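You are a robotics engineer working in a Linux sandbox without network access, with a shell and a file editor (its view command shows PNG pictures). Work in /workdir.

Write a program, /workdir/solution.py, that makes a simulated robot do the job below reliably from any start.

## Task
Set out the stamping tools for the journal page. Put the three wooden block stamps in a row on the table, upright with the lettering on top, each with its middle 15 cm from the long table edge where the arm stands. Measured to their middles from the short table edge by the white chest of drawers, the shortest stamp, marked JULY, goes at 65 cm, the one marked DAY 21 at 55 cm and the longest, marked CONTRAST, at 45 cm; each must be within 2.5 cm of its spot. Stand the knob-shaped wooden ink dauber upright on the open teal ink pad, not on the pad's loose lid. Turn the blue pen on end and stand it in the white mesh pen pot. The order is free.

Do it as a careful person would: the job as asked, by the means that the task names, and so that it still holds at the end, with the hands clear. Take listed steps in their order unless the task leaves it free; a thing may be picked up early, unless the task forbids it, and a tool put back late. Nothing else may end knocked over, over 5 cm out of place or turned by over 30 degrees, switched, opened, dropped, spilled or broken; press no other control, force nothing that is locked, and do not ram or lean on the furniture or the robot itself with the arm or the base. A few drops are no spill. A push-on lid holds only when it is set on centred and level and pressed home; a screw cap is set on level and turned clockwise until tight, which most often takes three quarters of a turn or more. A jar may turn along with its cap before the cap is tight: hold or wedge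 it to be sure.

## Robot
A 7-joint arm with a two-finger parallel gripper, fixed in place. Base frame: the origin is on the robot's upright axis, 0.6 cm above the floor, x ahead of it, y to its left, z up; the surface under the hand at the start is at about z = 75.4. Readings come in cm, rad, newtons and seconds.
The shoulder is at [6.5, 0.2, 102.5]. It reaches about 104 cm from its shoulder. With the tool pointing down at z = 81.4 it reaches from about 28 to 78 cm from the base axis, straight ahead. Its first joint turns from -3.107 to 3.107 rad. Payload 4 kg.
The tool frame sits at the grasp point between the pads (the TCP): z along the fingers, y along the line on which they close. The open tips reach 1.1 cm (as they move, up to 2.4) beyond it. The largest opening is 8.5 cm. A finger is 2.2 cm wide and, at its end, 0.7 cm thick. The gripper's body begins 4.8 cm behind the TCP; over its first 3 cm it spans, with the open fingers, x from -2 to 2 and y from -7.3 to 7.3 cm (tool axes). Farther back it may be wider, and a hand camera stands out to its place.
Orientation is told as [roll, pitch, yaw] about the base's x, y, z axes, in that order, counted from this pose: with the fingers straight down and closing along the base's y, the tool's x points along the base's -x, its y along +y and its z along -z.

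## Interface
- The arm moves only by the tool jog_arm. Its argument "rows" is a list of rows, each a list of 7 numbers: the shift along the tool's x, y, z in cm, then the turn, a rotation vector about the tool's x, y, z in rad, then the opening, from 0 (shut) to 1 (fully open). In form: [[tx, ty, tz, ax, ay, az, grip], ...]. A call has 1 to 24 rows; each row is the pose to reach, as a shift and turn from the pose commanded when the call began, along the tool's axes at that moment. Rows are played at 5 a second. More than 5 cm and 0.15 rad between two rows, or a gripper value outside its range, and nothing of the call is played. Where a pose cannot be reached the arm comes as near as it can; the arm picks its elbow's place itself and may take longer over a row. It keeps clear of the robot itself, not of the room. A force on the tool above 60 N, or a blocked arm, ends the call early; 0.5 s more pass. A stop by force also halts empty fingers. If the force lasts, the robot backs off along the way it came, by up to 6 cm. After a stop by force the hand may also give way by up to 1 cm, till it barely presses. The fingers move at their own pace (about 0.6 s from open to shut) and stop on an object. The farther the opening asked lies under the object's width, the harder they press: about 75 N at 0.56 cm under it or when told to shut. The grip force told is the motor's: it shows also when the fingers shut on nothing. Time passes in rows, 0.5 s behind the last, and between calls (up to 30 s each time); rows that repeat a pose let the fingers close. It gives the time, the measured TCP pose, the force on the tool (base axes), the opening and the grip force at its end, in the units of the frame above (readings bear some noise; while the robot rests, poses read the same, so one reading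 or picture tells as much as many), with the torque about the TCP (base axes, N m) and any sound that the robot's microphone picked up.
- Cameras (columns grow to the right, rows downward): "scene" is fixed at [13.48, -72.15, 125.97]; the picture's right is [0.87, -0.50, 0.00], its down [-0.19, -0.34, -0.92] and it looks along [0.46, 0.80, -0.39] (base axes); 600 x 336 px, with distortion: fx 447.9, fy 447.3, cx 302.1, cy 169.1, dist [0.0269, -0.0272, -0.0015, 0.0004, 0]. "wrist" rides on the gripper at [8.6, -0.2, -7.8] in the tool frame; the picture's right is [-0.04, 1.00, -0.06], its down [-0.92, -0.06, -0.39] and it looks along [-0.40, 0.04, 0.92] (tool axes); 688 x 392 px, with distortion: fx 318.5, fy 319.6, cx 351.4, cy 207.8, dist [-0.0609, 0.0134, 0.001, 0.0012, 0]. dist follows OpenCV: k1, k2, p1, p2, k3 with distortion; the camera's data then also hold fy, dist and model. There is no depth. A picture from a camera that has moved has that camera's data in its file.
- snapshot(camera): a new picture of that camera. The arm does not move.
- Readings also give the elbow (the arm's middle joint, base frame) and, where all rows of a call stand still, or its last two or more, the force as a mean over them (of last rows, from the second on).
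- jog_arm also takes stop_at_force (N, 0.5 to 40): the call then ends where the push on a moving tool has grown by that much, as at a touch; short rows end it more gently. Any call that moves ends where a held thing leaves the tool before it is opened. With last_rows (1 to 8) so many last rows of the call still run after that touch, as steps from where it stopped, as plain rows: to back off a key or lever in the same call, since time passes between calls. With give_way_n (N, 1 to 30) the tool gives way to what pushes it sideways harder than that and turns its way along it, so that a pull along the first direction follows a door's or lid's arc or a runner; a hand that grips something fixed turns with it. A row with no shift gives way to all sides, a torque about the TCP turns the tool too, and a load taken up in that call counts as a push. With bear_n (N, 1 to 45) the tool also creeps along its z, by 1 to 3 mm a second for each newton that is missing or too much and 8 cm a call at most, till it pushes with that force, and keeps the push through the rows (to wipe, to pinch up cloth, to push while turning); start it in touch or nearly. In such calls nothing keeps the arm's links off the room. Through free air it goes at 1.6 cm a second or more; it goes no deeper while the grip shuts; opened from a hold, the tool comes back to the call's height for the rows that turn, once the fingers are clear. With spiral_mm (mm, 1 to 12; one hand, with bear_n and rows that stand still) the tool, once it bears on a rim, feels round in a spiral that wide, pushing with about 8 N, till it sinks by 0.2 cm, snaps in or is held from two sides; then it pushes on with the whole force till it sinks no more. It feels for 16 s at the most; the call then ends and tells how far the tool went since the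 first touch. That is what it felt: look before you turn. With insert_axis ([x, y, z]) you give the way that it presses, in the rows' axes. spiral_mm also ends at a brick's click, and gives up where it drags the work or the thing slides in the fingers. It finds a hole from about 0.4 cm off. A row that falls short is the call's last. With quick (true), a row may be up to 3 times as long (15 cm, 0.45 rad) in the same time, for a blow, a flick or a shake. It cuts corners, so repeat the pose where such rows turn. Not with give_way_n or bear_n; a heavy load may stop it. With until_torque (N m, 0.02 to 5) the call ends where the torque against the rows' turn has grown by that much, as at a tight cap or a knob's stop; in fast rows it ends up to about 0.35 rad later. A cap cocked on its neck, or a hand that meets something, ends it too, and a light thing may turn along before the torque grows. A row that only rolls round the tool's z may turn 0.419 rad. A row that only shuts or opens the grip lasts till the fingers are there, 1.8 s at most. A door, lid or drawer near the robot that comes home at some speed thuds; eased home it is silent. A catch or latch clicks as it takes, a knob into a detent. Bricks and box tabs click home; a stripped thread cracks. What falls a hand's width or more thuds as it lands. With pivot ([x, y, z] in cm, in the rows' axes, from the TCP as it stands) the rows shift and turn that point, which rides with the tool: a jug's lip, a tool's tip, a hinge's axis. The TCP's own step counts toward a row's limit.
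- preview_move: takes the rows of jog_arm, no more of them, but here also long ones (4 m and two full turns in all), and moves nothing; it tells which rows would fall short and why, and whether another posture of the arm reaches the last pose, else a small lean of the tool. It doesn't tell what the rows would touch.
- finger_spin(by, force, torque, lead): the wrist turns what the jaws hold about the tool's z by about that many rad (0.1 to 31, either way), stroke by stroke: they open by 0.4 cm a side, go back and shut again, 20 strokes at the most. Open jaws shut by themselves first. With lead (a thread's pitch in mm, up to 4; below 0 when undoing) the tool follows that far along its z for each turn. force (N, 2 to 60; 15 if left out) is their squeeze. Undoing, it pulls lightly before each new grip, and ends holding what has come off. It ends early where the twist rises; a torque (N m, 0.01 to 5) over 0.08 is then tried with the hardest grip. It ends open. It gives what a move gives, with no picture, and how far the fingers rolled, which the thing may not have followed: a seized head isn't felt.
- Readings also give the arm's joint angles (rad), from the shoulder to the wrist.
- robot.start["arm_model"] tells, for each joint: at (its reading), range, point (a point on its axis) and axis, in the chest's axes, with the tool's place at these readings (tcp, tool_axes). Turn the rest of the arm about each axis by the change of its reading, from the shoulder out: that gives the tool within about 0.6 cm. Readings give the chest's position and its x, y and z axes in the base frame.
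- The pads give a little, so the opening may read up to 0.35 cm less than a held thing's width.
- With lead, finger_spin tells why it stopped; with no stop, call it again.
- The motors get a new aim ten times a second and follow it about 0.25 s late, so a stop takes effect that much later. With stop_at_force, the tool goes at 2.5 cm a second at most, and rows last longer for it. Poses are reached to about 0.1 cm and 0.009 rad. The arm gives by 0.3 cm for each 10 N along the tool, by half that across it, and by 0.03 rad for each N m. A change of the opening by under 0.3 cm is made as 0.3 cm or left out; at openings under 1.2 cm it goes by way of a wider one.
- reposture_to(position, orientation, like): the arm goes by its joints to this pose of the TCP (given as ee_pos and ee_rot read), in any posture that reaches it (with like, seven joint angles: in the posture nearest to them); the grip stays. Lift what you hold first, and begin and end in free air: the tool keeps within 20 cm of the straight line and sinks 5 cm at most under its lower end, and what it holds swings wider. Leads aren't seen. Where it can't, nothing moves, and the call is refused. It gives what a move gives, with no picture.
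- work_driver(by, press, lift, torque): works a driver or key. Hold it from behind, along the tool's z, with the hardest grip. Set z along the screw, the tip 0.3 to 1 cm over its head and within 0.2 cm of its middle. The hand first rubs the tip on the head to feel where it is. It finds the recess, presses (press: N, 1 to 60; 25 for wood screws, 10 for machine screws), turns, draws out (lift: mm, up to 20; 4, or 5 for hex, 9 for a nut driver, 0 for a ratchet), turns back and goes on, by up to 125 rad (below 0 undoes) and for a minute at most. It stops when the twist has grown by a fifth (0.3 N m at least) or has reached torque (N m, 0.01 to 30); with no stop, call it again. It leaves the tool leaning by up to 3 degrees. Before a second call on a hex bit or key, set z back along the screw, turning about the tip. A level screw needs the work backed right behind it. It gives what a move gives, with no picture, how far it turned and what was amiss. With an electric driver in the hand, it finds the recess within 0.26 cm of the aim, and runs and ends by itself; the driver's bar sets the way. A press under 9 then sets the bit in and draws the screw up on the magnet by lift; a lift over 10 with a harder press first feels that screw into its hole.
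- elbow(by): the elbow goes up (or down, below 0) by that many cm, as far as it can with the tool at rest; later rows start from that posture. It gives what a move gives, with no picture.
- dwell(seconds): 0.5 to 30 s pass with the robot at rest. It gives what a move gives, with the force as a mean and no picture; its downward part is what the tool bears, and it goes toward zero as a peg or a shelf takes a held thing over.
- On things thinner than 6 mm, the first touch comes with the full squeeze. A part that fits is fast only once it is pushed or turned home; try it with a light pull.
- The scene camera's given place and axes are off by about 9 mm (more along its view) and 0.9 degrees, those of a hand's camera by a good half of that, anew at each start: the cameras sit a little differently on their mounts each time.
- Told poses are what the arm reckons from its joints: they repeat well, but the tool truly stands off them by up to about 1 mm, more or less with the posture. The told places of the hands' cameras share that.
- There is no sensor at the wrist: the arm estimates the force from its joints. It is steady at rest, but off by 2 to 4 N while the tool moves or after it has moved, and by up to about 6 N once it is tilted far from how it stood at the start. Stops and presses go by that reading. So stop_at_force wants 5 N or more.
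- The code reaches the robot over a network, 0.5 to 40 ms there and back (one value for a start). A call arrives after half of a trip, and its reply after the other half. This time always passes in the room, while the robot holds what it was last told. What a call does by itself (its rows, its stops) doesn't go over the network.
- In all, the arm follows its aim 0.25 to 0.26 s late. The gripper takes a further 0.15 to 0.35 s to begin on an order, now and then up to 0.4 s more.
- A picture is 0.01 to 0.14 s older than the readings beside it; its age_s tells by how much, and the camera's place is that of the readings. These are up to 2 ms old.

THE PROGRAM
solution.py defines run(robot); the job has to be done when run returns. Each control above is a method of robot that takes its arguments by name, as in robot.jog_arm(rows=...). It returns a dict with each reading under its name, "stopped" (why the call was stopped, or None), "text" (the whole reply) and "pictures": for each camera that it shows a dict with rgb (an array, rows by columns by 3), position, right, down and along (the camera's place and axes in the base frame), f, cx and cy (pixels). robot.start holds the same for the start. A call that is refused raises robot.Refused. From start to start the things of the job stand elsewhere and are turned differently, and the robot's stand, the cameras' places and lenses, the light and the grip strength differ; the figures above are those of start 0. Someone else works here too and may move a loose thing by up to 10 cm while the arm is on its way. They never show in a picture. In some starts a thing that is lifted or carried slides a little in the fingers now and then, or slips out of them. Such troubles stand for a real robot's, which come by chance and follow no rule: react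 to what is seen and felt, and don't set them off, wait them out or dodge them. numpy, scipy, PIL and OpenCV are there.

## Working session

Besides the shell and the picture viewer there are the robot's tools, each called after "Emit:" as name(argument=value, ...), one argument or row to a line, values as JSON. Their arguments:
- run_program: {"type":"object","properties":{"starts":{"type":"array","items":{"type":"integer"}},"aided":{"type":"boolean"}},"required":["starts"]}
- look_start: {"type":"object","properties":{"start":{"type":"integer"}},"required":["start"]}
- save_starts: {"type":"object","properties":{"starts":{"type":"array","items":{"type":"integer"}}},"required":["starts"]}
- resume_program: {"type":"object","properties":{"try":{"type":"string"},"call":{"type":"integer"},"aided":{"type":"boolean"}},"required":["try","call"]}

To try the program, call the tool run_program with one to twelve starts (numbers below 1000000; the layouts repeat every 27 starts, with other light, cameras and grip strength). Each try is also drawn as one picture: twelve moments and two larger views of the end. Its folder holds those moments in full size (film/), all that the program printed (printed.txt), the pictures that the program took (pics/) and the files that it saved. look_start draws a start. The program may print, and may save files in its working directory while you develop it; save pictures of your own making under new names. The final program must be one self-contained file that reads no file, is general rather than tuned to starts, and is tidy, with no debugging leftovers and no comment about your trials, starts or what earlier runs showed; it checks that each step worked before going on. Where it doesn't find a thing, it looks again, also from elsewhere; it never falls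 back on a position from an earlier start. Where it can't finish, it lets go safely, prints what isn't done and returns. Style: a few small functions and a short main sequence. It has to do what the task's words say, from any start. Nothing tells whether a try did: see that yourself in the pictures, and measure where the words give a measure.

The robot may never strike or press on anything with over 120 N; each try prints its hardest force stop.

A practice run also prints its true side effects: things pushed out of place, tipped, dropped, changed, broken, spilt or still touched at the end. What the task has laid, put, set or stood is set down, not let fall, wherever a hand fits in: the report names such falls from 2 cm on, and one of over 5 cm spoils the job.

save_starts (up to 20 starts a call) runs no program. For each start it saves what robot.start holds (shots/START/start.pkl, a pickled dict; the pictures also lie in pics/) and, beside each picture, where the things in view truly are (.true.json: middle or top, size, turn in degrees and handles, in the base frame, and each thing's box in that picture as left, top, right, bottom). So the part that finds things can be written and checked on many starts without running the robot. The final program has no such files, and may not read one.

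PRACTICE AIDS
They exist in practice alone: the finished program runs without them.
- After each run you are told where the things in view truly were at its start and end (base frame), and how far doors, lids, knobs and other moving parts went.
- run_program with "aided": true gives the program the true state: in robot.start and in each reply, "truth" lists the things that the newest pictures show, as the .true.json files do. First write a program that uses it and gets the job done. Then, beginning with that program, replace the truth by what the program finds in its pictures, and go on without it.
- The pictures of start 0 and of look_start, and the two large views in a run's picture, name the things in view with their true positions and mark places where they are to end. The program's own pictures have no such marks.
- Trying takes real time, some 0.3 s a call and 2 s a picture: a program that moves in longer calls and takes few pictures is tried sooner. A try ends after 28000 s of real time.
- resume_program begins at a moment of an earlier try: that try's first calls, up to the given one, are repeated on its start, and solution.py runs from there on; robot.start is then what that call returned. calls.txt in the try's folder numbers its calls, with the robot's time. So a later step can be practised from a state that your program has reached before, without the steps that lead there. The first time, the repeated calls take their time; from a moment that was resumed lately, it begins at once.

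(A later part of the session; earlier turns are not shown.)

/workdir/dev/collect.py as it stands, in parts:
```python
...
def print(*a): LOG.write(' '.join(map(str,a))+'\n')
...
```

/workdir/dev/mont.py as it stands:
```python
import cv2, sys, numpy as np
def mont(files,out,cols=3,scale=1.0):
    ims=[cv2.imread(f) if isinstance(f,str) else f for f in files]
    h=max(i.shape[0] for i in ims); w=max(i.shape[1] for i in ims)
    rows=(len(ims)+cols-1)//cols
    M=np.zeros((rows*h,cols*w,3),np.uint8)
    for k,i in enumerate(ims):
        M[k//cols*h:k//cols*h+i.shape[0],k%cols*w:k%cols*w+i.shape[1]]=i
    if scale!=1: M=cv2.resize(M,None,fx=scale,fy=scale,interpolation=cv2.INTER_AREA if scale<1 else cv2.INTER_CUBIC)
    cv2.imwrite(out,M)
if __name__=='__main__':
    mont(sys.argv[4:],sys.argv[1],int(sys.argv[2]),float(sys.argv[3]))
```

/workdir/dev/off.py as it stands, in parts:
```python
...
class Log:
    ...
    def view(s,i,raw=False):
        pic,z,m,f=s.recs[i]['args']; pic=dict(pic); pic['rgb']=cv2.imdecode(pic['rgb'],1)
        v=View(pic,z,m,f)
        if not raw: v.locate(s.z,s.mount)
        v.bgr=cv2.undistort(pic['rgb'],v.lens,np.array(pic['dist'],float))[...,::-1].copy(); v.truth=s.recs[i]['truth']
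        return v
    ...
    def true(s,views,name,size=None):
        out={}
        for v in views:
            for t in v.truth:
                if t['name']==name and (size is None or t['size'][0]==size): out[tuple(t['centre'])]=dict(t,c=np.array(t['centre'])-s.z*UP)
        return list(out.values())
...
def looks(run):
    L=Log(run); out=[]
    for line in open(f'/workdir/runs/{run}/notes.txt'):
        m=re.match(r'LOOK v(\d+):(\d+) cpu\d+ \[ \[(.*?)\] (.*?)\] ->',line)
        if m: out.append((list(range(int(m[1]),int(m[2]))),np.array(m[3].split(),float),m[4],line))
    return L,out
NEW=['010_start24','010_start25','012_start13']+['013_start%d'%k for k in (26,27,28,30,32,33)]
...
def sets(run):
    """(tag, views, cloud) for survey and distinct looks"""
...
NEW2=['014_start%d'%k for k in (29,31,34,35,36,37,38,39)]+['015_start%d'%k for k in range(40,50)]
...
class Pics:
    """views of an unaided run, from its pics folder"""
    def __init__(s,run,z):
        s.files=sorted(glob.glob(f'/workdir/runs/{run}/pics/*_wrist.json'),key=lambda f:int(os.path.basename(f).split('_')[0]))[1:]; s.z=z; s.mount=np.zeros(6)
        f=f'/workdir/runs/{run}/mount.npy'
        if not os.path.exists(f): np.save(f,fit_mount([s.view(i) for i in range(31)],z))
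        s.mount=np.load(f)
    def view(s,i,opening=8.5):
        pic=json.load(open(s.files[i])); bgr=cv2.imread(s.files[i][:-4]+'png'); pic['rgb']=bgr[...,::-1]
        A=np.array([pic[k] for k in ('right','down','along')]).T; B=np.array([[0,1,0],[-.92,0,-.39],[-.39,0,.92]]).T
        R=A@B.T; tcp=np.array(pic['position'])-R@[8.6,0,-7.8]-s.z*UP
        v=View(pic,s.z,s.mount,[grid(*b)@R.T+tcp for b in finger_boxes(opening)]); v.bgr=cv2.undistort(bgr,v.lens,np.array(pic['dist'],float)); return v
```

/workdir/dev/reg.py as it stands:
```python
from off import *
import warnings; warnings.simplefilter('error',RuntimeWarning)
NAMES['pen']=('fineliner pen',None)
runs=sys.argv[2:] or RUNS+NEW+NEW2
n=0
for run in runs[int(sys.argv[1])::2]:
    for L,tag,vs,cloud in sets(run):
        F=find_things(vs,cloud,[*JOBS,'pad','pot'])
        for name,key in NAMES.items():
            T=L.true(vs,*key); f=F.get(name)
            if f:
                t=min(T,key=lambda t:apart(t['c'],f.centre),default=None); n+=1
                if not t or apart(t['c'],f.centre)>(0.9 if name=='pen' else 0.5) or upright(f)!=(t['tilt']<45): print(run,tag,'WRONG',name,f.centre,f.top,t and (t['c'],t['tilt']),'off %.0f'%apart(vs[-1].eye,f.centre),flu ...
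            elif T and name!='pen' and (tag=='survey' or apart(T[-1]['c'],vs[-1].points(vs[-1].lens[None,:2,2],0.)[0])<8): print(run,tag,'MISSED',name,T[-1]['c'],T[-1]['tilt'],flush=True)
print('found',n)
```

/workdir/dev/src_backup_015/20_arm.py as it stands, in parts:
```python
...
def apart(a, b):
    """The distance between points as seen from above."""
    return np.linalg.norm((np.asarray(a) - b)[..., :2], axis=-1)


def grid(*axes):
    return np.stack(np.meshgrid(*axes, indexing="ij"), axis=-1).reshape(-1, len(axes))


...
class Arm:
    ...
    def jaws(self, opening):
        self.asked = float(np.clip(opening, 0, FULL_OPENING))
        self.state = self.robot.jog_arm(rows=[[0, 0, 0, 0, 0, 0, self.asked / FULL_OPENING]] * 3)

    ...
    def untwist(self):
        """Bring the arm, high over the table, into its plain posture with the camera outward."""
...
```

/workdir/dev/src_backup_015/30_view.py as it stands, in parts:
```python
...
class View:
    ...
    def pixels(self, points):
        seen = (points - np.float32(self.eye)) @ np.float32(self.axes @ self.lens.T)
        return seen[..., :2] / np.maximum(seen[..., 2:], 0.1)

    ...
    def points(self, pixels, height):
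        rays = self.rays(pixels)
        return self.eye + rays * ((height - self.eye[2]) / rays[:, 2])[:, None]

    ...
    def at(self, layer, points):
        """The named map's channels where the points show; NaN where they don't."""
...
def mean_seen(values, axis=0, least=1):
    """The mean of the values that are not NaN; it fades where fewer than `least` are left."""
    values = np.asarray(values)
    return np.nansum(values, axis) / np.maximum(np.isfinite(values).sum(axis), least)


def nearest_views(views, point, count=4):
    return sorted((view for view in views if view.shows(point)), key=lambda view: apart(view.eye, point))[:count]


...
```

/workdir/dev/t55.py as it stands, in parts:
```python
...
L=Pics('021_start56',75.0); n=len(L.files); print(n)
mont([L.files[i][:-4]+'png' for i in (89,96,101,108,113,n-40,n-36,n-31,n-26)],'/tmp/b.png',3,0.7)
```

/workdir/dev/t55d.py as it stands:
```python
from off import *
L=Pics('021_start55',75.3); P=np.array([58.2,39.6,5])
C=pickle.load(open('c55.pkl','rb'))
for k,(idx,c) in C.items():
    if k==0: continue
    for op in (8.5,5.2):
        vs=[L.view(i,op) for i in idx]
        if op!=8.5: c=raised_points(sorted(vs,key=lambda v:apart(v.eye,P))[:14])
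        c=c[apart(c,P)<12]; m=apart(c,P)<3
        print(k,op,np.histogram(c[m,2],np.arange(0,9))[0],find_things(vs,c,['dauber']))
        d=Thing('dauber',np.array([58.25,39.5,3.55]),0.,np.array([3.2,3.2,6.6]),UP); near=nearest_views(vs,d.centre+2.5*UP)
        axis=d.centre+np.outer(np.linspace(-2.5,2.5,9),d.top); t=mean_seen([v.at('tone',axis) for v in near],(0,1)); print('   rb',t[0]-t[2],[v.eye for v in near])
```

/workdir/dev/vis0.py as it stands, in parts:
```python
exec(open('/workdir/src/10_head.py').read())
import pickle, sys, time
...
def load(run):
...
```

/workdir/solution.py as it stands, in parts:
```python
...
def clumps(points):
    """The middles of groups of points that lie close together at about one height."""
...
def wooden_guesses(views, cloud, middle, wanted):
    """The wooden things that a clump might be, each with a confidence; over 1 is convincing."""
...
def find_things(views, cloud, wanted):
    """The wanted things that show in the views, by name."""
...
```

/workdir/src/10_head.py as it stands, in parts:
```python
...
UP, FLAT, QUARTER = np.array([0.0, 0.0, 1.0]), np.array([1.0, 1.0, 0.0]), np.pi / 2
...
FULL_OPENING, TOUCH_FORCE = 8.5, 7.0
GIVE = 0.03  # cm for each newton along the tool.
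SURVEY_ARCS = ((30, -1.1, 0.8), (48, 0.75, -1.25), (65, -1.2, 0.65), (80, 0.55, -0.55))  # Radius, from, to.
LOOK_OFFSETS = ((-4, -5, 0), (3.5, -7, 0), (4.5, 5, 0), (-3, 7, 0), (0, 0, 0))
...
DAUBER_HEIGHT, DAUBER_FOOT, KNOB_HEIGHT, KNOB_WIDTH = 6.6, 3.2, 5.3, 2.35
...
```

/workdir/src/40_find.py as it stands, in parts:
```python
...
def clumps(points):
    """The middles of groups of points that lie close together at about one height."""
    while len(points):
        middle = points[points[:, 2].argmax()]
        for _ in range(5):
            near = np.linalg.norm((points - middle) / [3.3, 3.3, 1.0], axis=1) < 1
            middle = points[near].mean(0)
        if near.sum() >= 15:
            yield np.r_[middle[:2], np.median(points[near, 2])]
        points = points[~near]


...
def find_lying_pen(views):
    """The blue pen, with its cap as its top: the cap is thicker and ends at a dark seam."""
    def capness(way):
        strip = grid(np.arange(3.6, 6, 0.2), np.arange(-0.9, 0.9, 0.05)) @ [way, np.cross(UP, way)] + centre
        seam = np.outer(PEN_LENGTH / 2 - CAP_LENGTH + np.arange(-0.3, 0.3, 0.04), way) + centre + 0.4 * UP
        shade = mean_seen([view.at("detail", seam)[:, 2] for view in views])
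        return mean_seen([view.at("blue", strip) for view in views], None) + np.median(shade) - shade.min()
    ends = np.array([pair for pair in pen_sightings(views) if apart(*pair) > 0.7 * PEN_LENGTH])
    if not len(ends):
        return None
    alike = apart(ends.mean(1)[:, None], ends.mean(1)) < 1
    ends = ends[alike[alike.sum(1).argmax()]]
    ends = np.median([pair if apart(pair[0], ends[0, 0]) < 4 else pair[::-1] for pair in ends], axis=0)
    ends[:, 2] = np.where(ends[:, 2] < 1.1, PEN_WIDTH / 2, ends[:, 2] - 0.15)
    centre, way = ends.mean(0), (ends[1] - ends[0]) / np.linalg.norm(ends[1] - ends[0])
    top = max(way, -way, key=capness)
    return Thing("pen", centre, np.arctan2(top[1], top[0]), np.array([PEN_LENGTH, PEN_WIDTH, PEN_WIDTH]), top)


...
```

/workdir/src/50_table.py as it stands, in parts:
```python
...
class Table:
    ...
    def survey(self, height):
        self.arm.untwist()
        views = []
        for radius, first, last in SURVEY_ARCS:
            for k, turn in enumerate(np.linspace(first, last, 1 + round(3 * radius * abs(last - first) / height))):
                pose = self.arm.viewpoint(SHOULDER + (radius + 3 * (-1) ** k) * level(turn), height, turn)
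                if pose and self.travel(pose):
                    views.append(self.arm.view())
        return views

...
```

View /tmp/a.png

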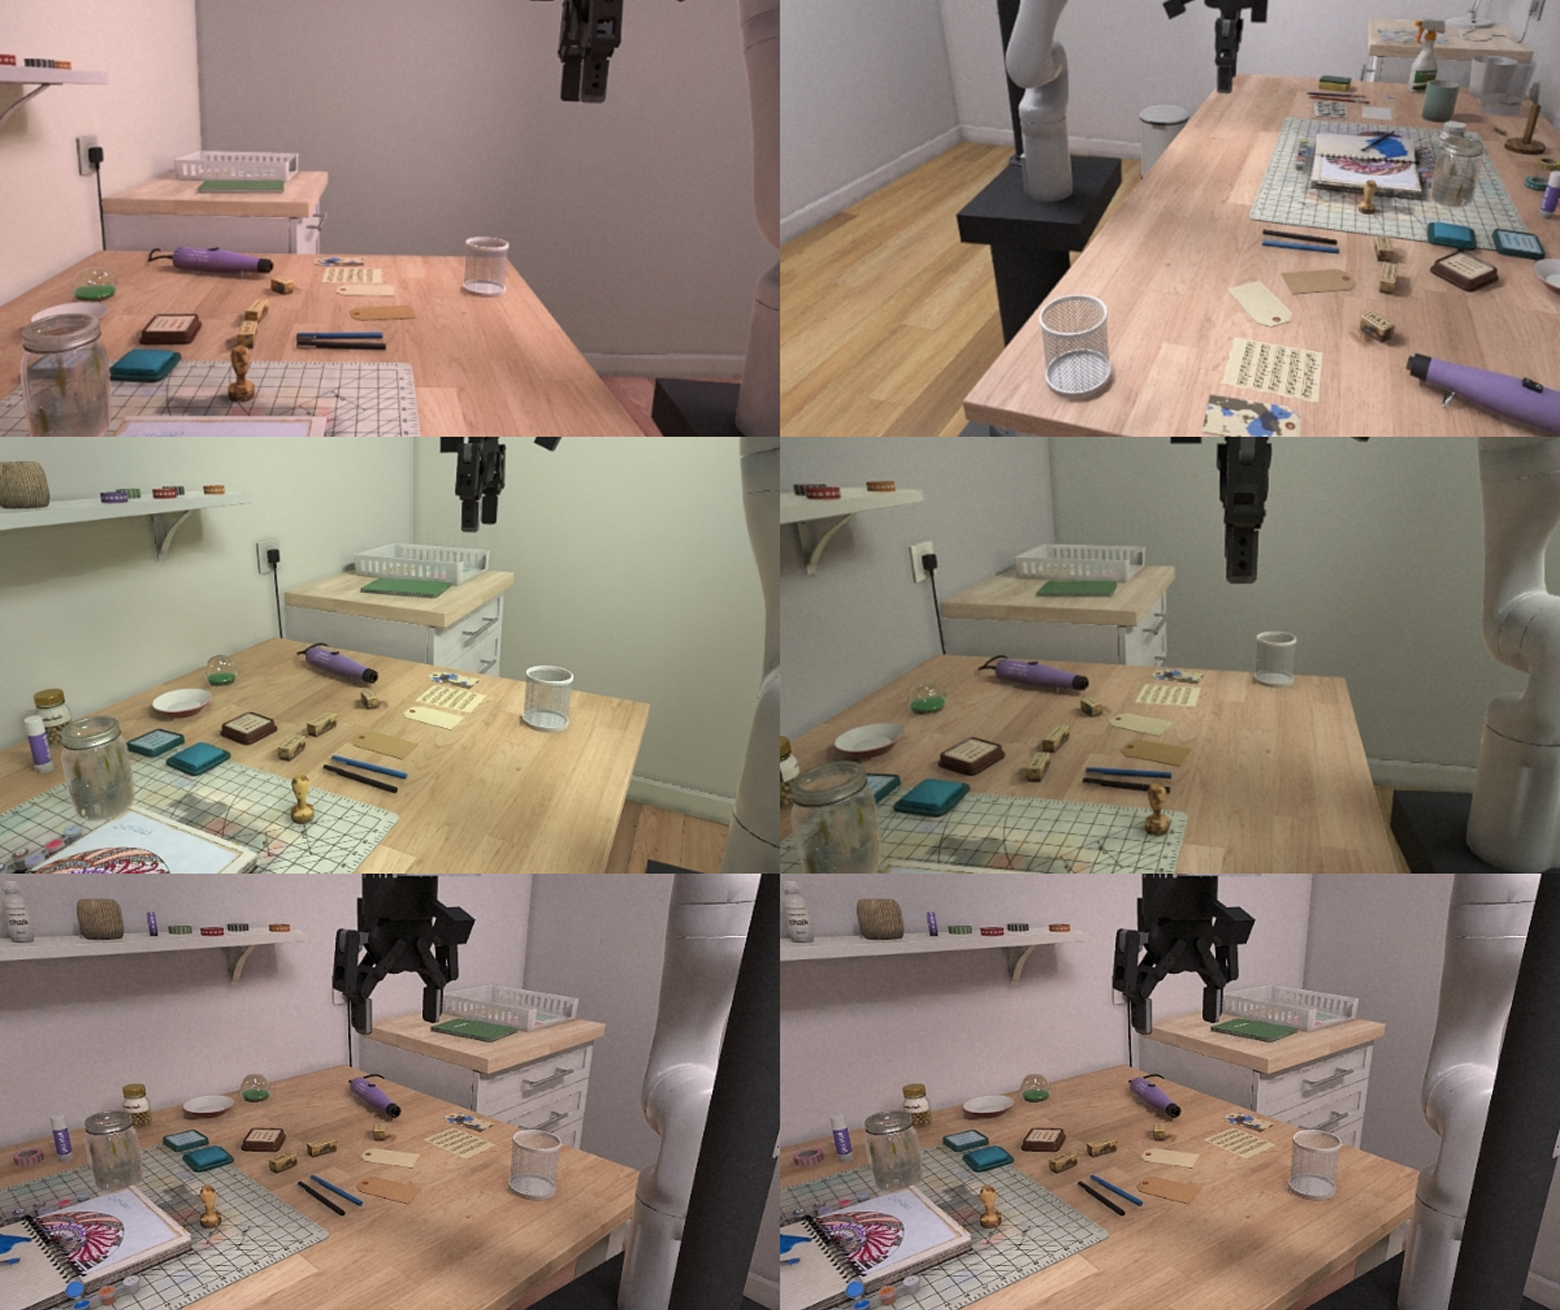

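```bash
cd /workdir && cp -r src dev/src_backup_021 && python3 - <<'EOF'
def sub(f,a,b):
    s=open(f).read(); assert s.count(a)==1,(f,a); open(f,'w').write(s.replace(a,b))
sub('src/10_head.py','((30, -1.1, 0.8), (48, 0.75, -1.25), (65, -1.2, 0.65), (80, 0.55, -0.55))','((30, -1.1, 0.8), (48, 0.95, -1.25), (65, -1.2, 0.85), (80, 0.7, -0.55))')
sub('src/40_find.py','        if near.sum() >= 15:\n','        if near.sum() >= (15 if middle[2] < KNOB_HEIGHT else 5):  # A smooth knob gives few points.\n')
sub('src/50_table.py','        self.arm.untwist()\n        views = []\n','        self.arm.untwist()\n        self.arm.jaws(FULL_OPENING)\n        views = []\n')
EOF
cd dev && export OMP_NUM_THREADS=1 OPENCV_FOR_THREADS_NUM=1 && sed -i 's/    if k==0: continue//; s/for op in (8.5,5.2)/for op in (8.5,5.2,2.75)/' t55d.py && python3 t55d.py | grep -v '   rb' | cut -c1-150
```

```text
0 8.5 [ 0 30  3  0  0  1  8  0] {'dauber': Thing(name='dauber', centre=array([58.22, 39.57,  3.68]), yaw=np.float64(-0.11000000000000001), size=array(
0 5.2 [ 5 30  4  0  0  1  7  0] {'dauber': Thing(name='dauber', centre=array([58.2 , 39.53,  3.29]), yaw=np.float64(0.09000000000000001), size=array([
0 2.75 [ 0 30  1  0  0  1  7  0] {'dauber': Thing(name='dauber', centre=array([58.2 , 39.53,  3.29]), yaw=np.float64(0.09000000000000001), size=array(
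174 8.5 [ 0 35  0  0  0 11  4  0] {'dauber': Thing(name='dauber', centre=array([58.28, 39.5 ,  3.57]), yaw=np.float64(0.020000000000000004), size=arra
174 5.2 [ 1 47  1  0  0  6  6  0] {'dauber': Thing(name='dauber', centre=array([58.32, 39.51,  3.65]), yaw=np.float64(-0.04), size=array([3.2, 3.2, 6.
174 2.75 [ 1 48  0  0  0  6  6  0] {'dauber': Thing(name='dauber', centre=array([58.31, 39.5 ,  3.65]), yaw=np.float64(-0.04), size=array([3.2, 3.2, 6
243 8.5 [ 1 81  6  0  0  7 19  0] {'dauber': Thing(name='dauber', centre=array([58.29, 39.49,  3.6 ]), yaw=np.float64(-0.05), size=array([3.2, 3.2, 6.
243 5.2 [  0 105   6   0   0   4  17   0] {'dauber': Thing(name='dauber', centre=array([58.3 , 39.47,  3.69]), yaw=np.float64(-0.060000000000000005), 
243 2.75 [  0 101   2   0   0   8  17   0] {'dauber': Thing(name='dauber', centre=array([58.33, 39.52,  3.61]), yaw=np.float64(-0.049999999999999996),
```

```bash
cd /workdir/dev && export OMP_NUM_THREADS=1 OPENCV_FOR_THREADS_NUM=1 && cat > capdata.py <<'EOF'
from off import *
out=[]
def rec(run,tag,vs,truth):
    p=find_lying_pen(vs)
    if not p or apart(vs[-1].eye,p.centre)>14: return
    if any(o['run']==run and apart(o['pen'].centre,p.centre)<1 for o in out): return
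    strip=(grid(np.arange(-7,7.01,0.04),np.arange(-0.9,0.91,0.05))@[p.top,np.cross(UP,p.top)]+p.centre).reshape(351,37,3)
    v=nearest_views(vs,p.centre)[0]
    out.append(dict(run=run,tag=tag,pen=p,truth=truth,blue=np.array([w.at('blue',strip)[...,0] for w in vs]),shade=mean_seen([w.at('detail',strip[:,18]+0.4*UP)[:,2] for w in vs]),
                    im=cv2.remap(v.bgr,np.float32(v.pixels(strip+0.2*UP)),None,cv2.INTER_CUBIC).transpose(1,0,2).copy()))
for run in NEW+NEW2:
    L,ls=looks(run); seen=[]
    for idx,spot,name,line in ls:
        if name!='pen' or spot[2]>4 or any(apart(s,spot)<1.5 for s in seen): continue
        seen.append(spot); vs=[L.view(i) for i in idx]; rec(run,idx[0],vs,L.true(vs,'fineliner pen'))
for s in range(50,60):
    run='021_start%d'%s; files=sorted(glob.glob(f'/workdir/runs/{run}/pics/*_wrist.json'),key=lambda f:int(os.path.basename(f).split('_')[0]))[1:]
    eyes=np.array([json.load(open(f))['position'] for f in files]); z=eyes[-1,2]-34.1; L=Pics(run,z); i=31
    while i<len(eyes)-5:
        if (abs(eyes[i:i+5,2]-z-27.45)<0.22).all(): rec(run,i,[L.view(k) for k in range(i,i+5)],None); i+=4
        i+=1
    if s==56: rec(run,109,[L.view(k) for k in range(109,114)],None)
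pickle.dump(out,open('cap.pkl','wb'))
ims=[cv2.putText(np.pad(o['im'],((2,2),(130,4),(0,0))),'%d %s'%(k,o['run'][:3]+o['run'][-3:]),(2,26),0,0.55,(255,255,255)) for k,o in enumerate(out)]
mont(ims,'/tmp/b.png',3); print(len(out))
EOF
time python3 capdata.py
```

```text
42
real	1m49.036s
user	1m42.207s
sys	0m4.840s
```

View /tmp/b.png

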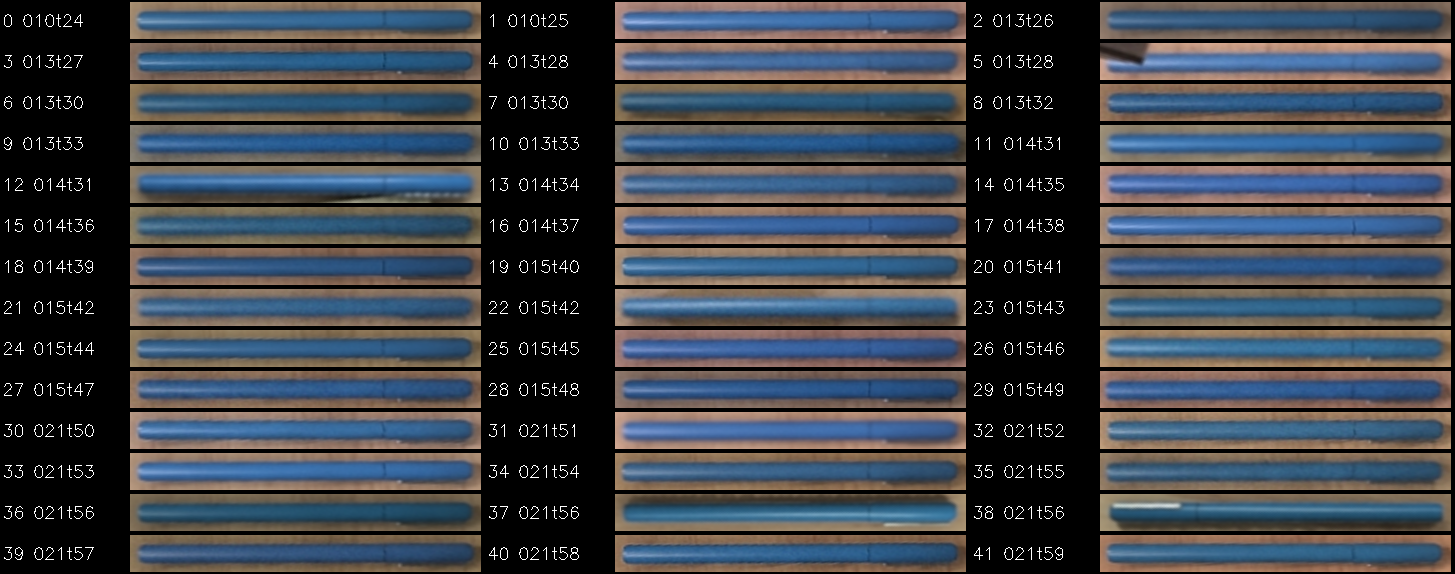

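```bash
cd /workdir/dev && cat > captest.py <<'EOF'
from off import *
D=pickle.load(open('cap.pkl','rb')); x=np.arange(-7,7.01,0.04)
def feats(o,s):
    b=o['blue'][:,::s]; sh=o['shade'][::s]; m=(x>=3.6)&(x<5.9); k=(x>=2.85)&(x<3.45)
    return np.array([mean_seen(b[:,m],None), np.median(sh[k])-sh[k].min()])
for k,o in enumerate(D):
    s=-1 if k==38 else 1; a,b=feats(o,s),feats(o,-s); print('%d: %.3f %.3f/%.3f'%(k,a[0]-b[0],a[1],b[1]),end='\n' if k%4==3 else '  | ')
EOF
python3 captest.py
```

```text
0: 0.050 0.032/0.003  | 1: 0.032 0.054/0.006  | 2: 0.024 0.034/0.003  | 3: 0.012 0.062/0.002
4: 0.030 0.021/0.001  | 5: 0.025 0.018/0.003  | 6: 0.025 0.023/0.001  | 7: 0.018 0.023/0.001
8: 0.009 0.023/0.005  | 9: 0.017 0.026/0.006  | 10: 0.046 0.027/0.004  | 11: 0.027 0.024/0.002
12: 0.021 0.020/0.001  | 13: 0.014 0.030/0.003  | 14: 0.050 0.021/0.006  | 15: 0.028 0.019/0.002
16: 0.017 0.058/0.002  | 17: 0.009 0.041/0.003  | 18: 0.042 0.043/0.005  | 19: 0.020 0.043/0.003
20: 0.022 0.027/0.007  | 21: 0.027 0.023/0.006  | 22: 0.010 0.024/0.005  | 23: 0.016 0.031/0.002
24: -0.002 0.039/0.002  | 25: 0.034 0.037/0.004  | 26: 0.036 0.024/0.001  | 27: 0.032 0.031/0.005
28: 0.026 0.041/0.006  | 29: 0.043 0.042/0.003  | 30: 0.022 0.043/0.005  | 31: 0.046 0.024/0.003
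32: 0.037 0.047/0.008  | 33: 0.025 0.035/0.002  | 34: 0.032 0.043/0.003  | 35: 0.168 0.026/0.007
36: 0.075 0.037/0.002  | 37: 0.048 0.026/0.001  | 38: -0.130 0.033/0.002  | 39: 0.111 0.045/0.022
40: 0.197 0.052/0.039  | 41: 0.075 0.046/0.003  | 
```

```bash
cd /workdir && python3 - <<'EOF'
def sub(f,a,b):
    s=open(f).read(); assert s.count(a)==1,(f,a); open(f,'w').write(s.replace(a,b))
sub('src/40_find.py','with its cap as its top: the cap is thicker and ends at a dark seam.','with its cap as its top: the cap ends at a dark seam.')
sub('src/40_find.py','        strip = grid(np.arange(3.6, 6, 0.2), np.arange(-0.9, 0.9, 0.05)) @ [way, np.cross(UP, way)] + centre\n','')
sub('src/40_find.py','return mean_seen([view.at("blue", strip) for view in views], None) + np.median(shade) - shade.min()','return np.median(shade) - shade.min()')
EOF
cd dev && export OMP_NUM_THREADS=1 OPENCV_FOR_THREADS_NUM=1 && (python3 reg.py 0 > reg0.txt 2>&1 & python3 reg.py 1 > reg1.txt 2>&1; wait; cat reg0.txt reg1.txt | cut -c1-170)
```

```text
Still running in the background as job /tmp/bash_jobs.1000/5aa567631e95 (pid 9630).
```

```bash
cat /tmp/bash_jobs.1000/5aa567631e95/stdout /tmp/bash_jobs.1000/5aa567631e95/stderr
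```

```text
009_start21 end WRONG JULY [38.88 20.08  0.72] [-0.67  0.74  0.  ] (array([ 76.9, -18.2,   1.3]), 0) off 9
009_start23 survey MISSED pot [ 30.5 -53.3   4.8] 0
013_start32 JULY31 WRONG pad [82.02 -3.58  0.7 ] [0. 0. 1.] (array([82.3 , -2.8 ,  1.01]), 0) off 34
014_start36 dauber67 WRONG DAY 21 [82.85 -3.64  0.71] [ 0.73  0.69 -0.  ] (array([37.6 ,  3.5 ,  1.31]), 0) off 23
015_start42 dauber78 WRONG pad [87.05  0.18  0.7 ] [0. 0. 1.] (array([88.3 ,  0.1 ,  0.99]), 0) off 15
015_start46 JULY31 WRONG pad [89.79 16.31  0.67] [0. 0. 1.] (array([90.  , 17.2 ,  1.01]), 0) off 33
found 596
009_start13 ontable WRONG DAY 21 [39.46 12.7   0.8 ] [-0.68  0.73  0.  ] (array([70.8,  2.4,  1.2]), 0) off 22
009_start22 ontable WRONG DAY 21 [38.97  5.85  0.88] [-0.51  0.86  0.  ] (array([70.6, -5.2,  1.2]), 0) off 21
009_start22 survey MISSED pot [ 27.4 -49.3   4.9] 0
012_start13 JULY31 MISSED JULY [40.2  -0.8   1.97] 90
012_start13 JULY31 WRONG DAY 21 [39.65 12.81  0.85] [-0.69  0.72  0.  ] (array([70.8 ,  2.4 ,  1.17]), 0) off 16
014_start39 JULY31 WRONG pad [81.47 14.95  0.82] [0. 0. 1.] (array([81.8 , 16.  ,  1.02]), 0) off 34
015_start41 pen123 WRONG pen [ 32.24 -25.77   7.1 ] [0. 0. 1.] (array([ 31.9 , -26.8 ,   5.75]), 34) off 7
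015_start41 DAY 21183 WRONG pen [ 32.03 -25.72   7.1 ] [0. 0. 1.] (array([ 31.9 , -26.8 ,   5.75]), 34) off 18
015_start47 JULY31 WRONG pad [87.67  1.82  0.82] [0. 0. 1.] (array([87.9 ,  2.9 ,  1.07]), 0) off 34
found 655
```

```bash
cd /workdir/dev && export OMP_NUM_THREADS=1 OPENCV_FOR_THREADS_NUM=1 && cat > t13.py <<'EOF'
from off import *
for L,tag,vs,c in sets('012_start13'):
    if tag.startswith('JULY'):
        print(tag,[(t['c'],t['tilt']) for t in L.true(vs,'rubber stamp',4.0)],vs[-1].eye)
        print('  new',find_things(vs,c,['JULY']))
        G={}
        for f in sorted(glob.glob('src_backup_021/*.py')): exec(open(f).read(),G)
        print('  old',G['find_things'](vs,c,['JULY']))
        for m in clumps(c):
            if apart(m,[40.2,-0.8,0])<4: print('   clump',m,[(round(k,2),t.centre,t.size,t.top) for k,t in wooden_guesses(nearest_views(vs,m),c,m,['JULY'])])
EOF
python3 t13.py | cut -c1-260; cd .. && cat src/*.py > solution.py && python3 -m pyflakes solution.py 2>&1 | head; python3 -c "import ast;ast.parse(open('/workdir/solution.py').read())"; awk 'length>118' solution.py
```

```text
JULY31 [(array([40.2 , -0.8 ,  1.97]), 90)] [47.25 -1.13 29.27]
  new {}
  old {}
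   clump [40.24 -1.02  3.81] [(np.float64(0.98), array([40.01, -0.52,  1.81]), array([2.4, 2.4, 4. ]), array([-0.44,  0.9 , -0.  ]))]
JULY38 [(array([52.2 , -2.3 ,  1.17]), 0)] [52.85 -2.65 28.89]
  new {'JULY': Thing(name='JULY', centre=array([52.15, -2.24,  1.22]), yaw=np.float64(0.2792526803190927), size=array([4. , 2.4, 2.4]), top=array([0., 0., 1.]))}
  old {'JULY': Thing(name='JULY', centre=array([52.15, -2.24,  1.22]), yaw=np.float64(0.2792526803190927), size=array([4. , 2.4, 2.4]), top=array([0., 0., 1.]))}
JULY45 [(array([34.4 , 15.  ,  1.17]), 0)] [41.62 18.46 28.66]
  new {'JULY': Thing(name='JULY', centre=array([34.44, 14.97,  1.34]), yaw=np.float64(1.6755160819145565), size=array([4. , 2.4, 2.4]), top=array([0., 0., 1.]))}
  old {'JULY': Thing(name='JULY', centre=array([34.44, 14.97,  1.34]), yaw=np.float64(1.6755160819145565), size=array([4. , 2.4, 2.4]), top=array([0., 0., 1.]))}
python3.13: No module named pyflakes
```

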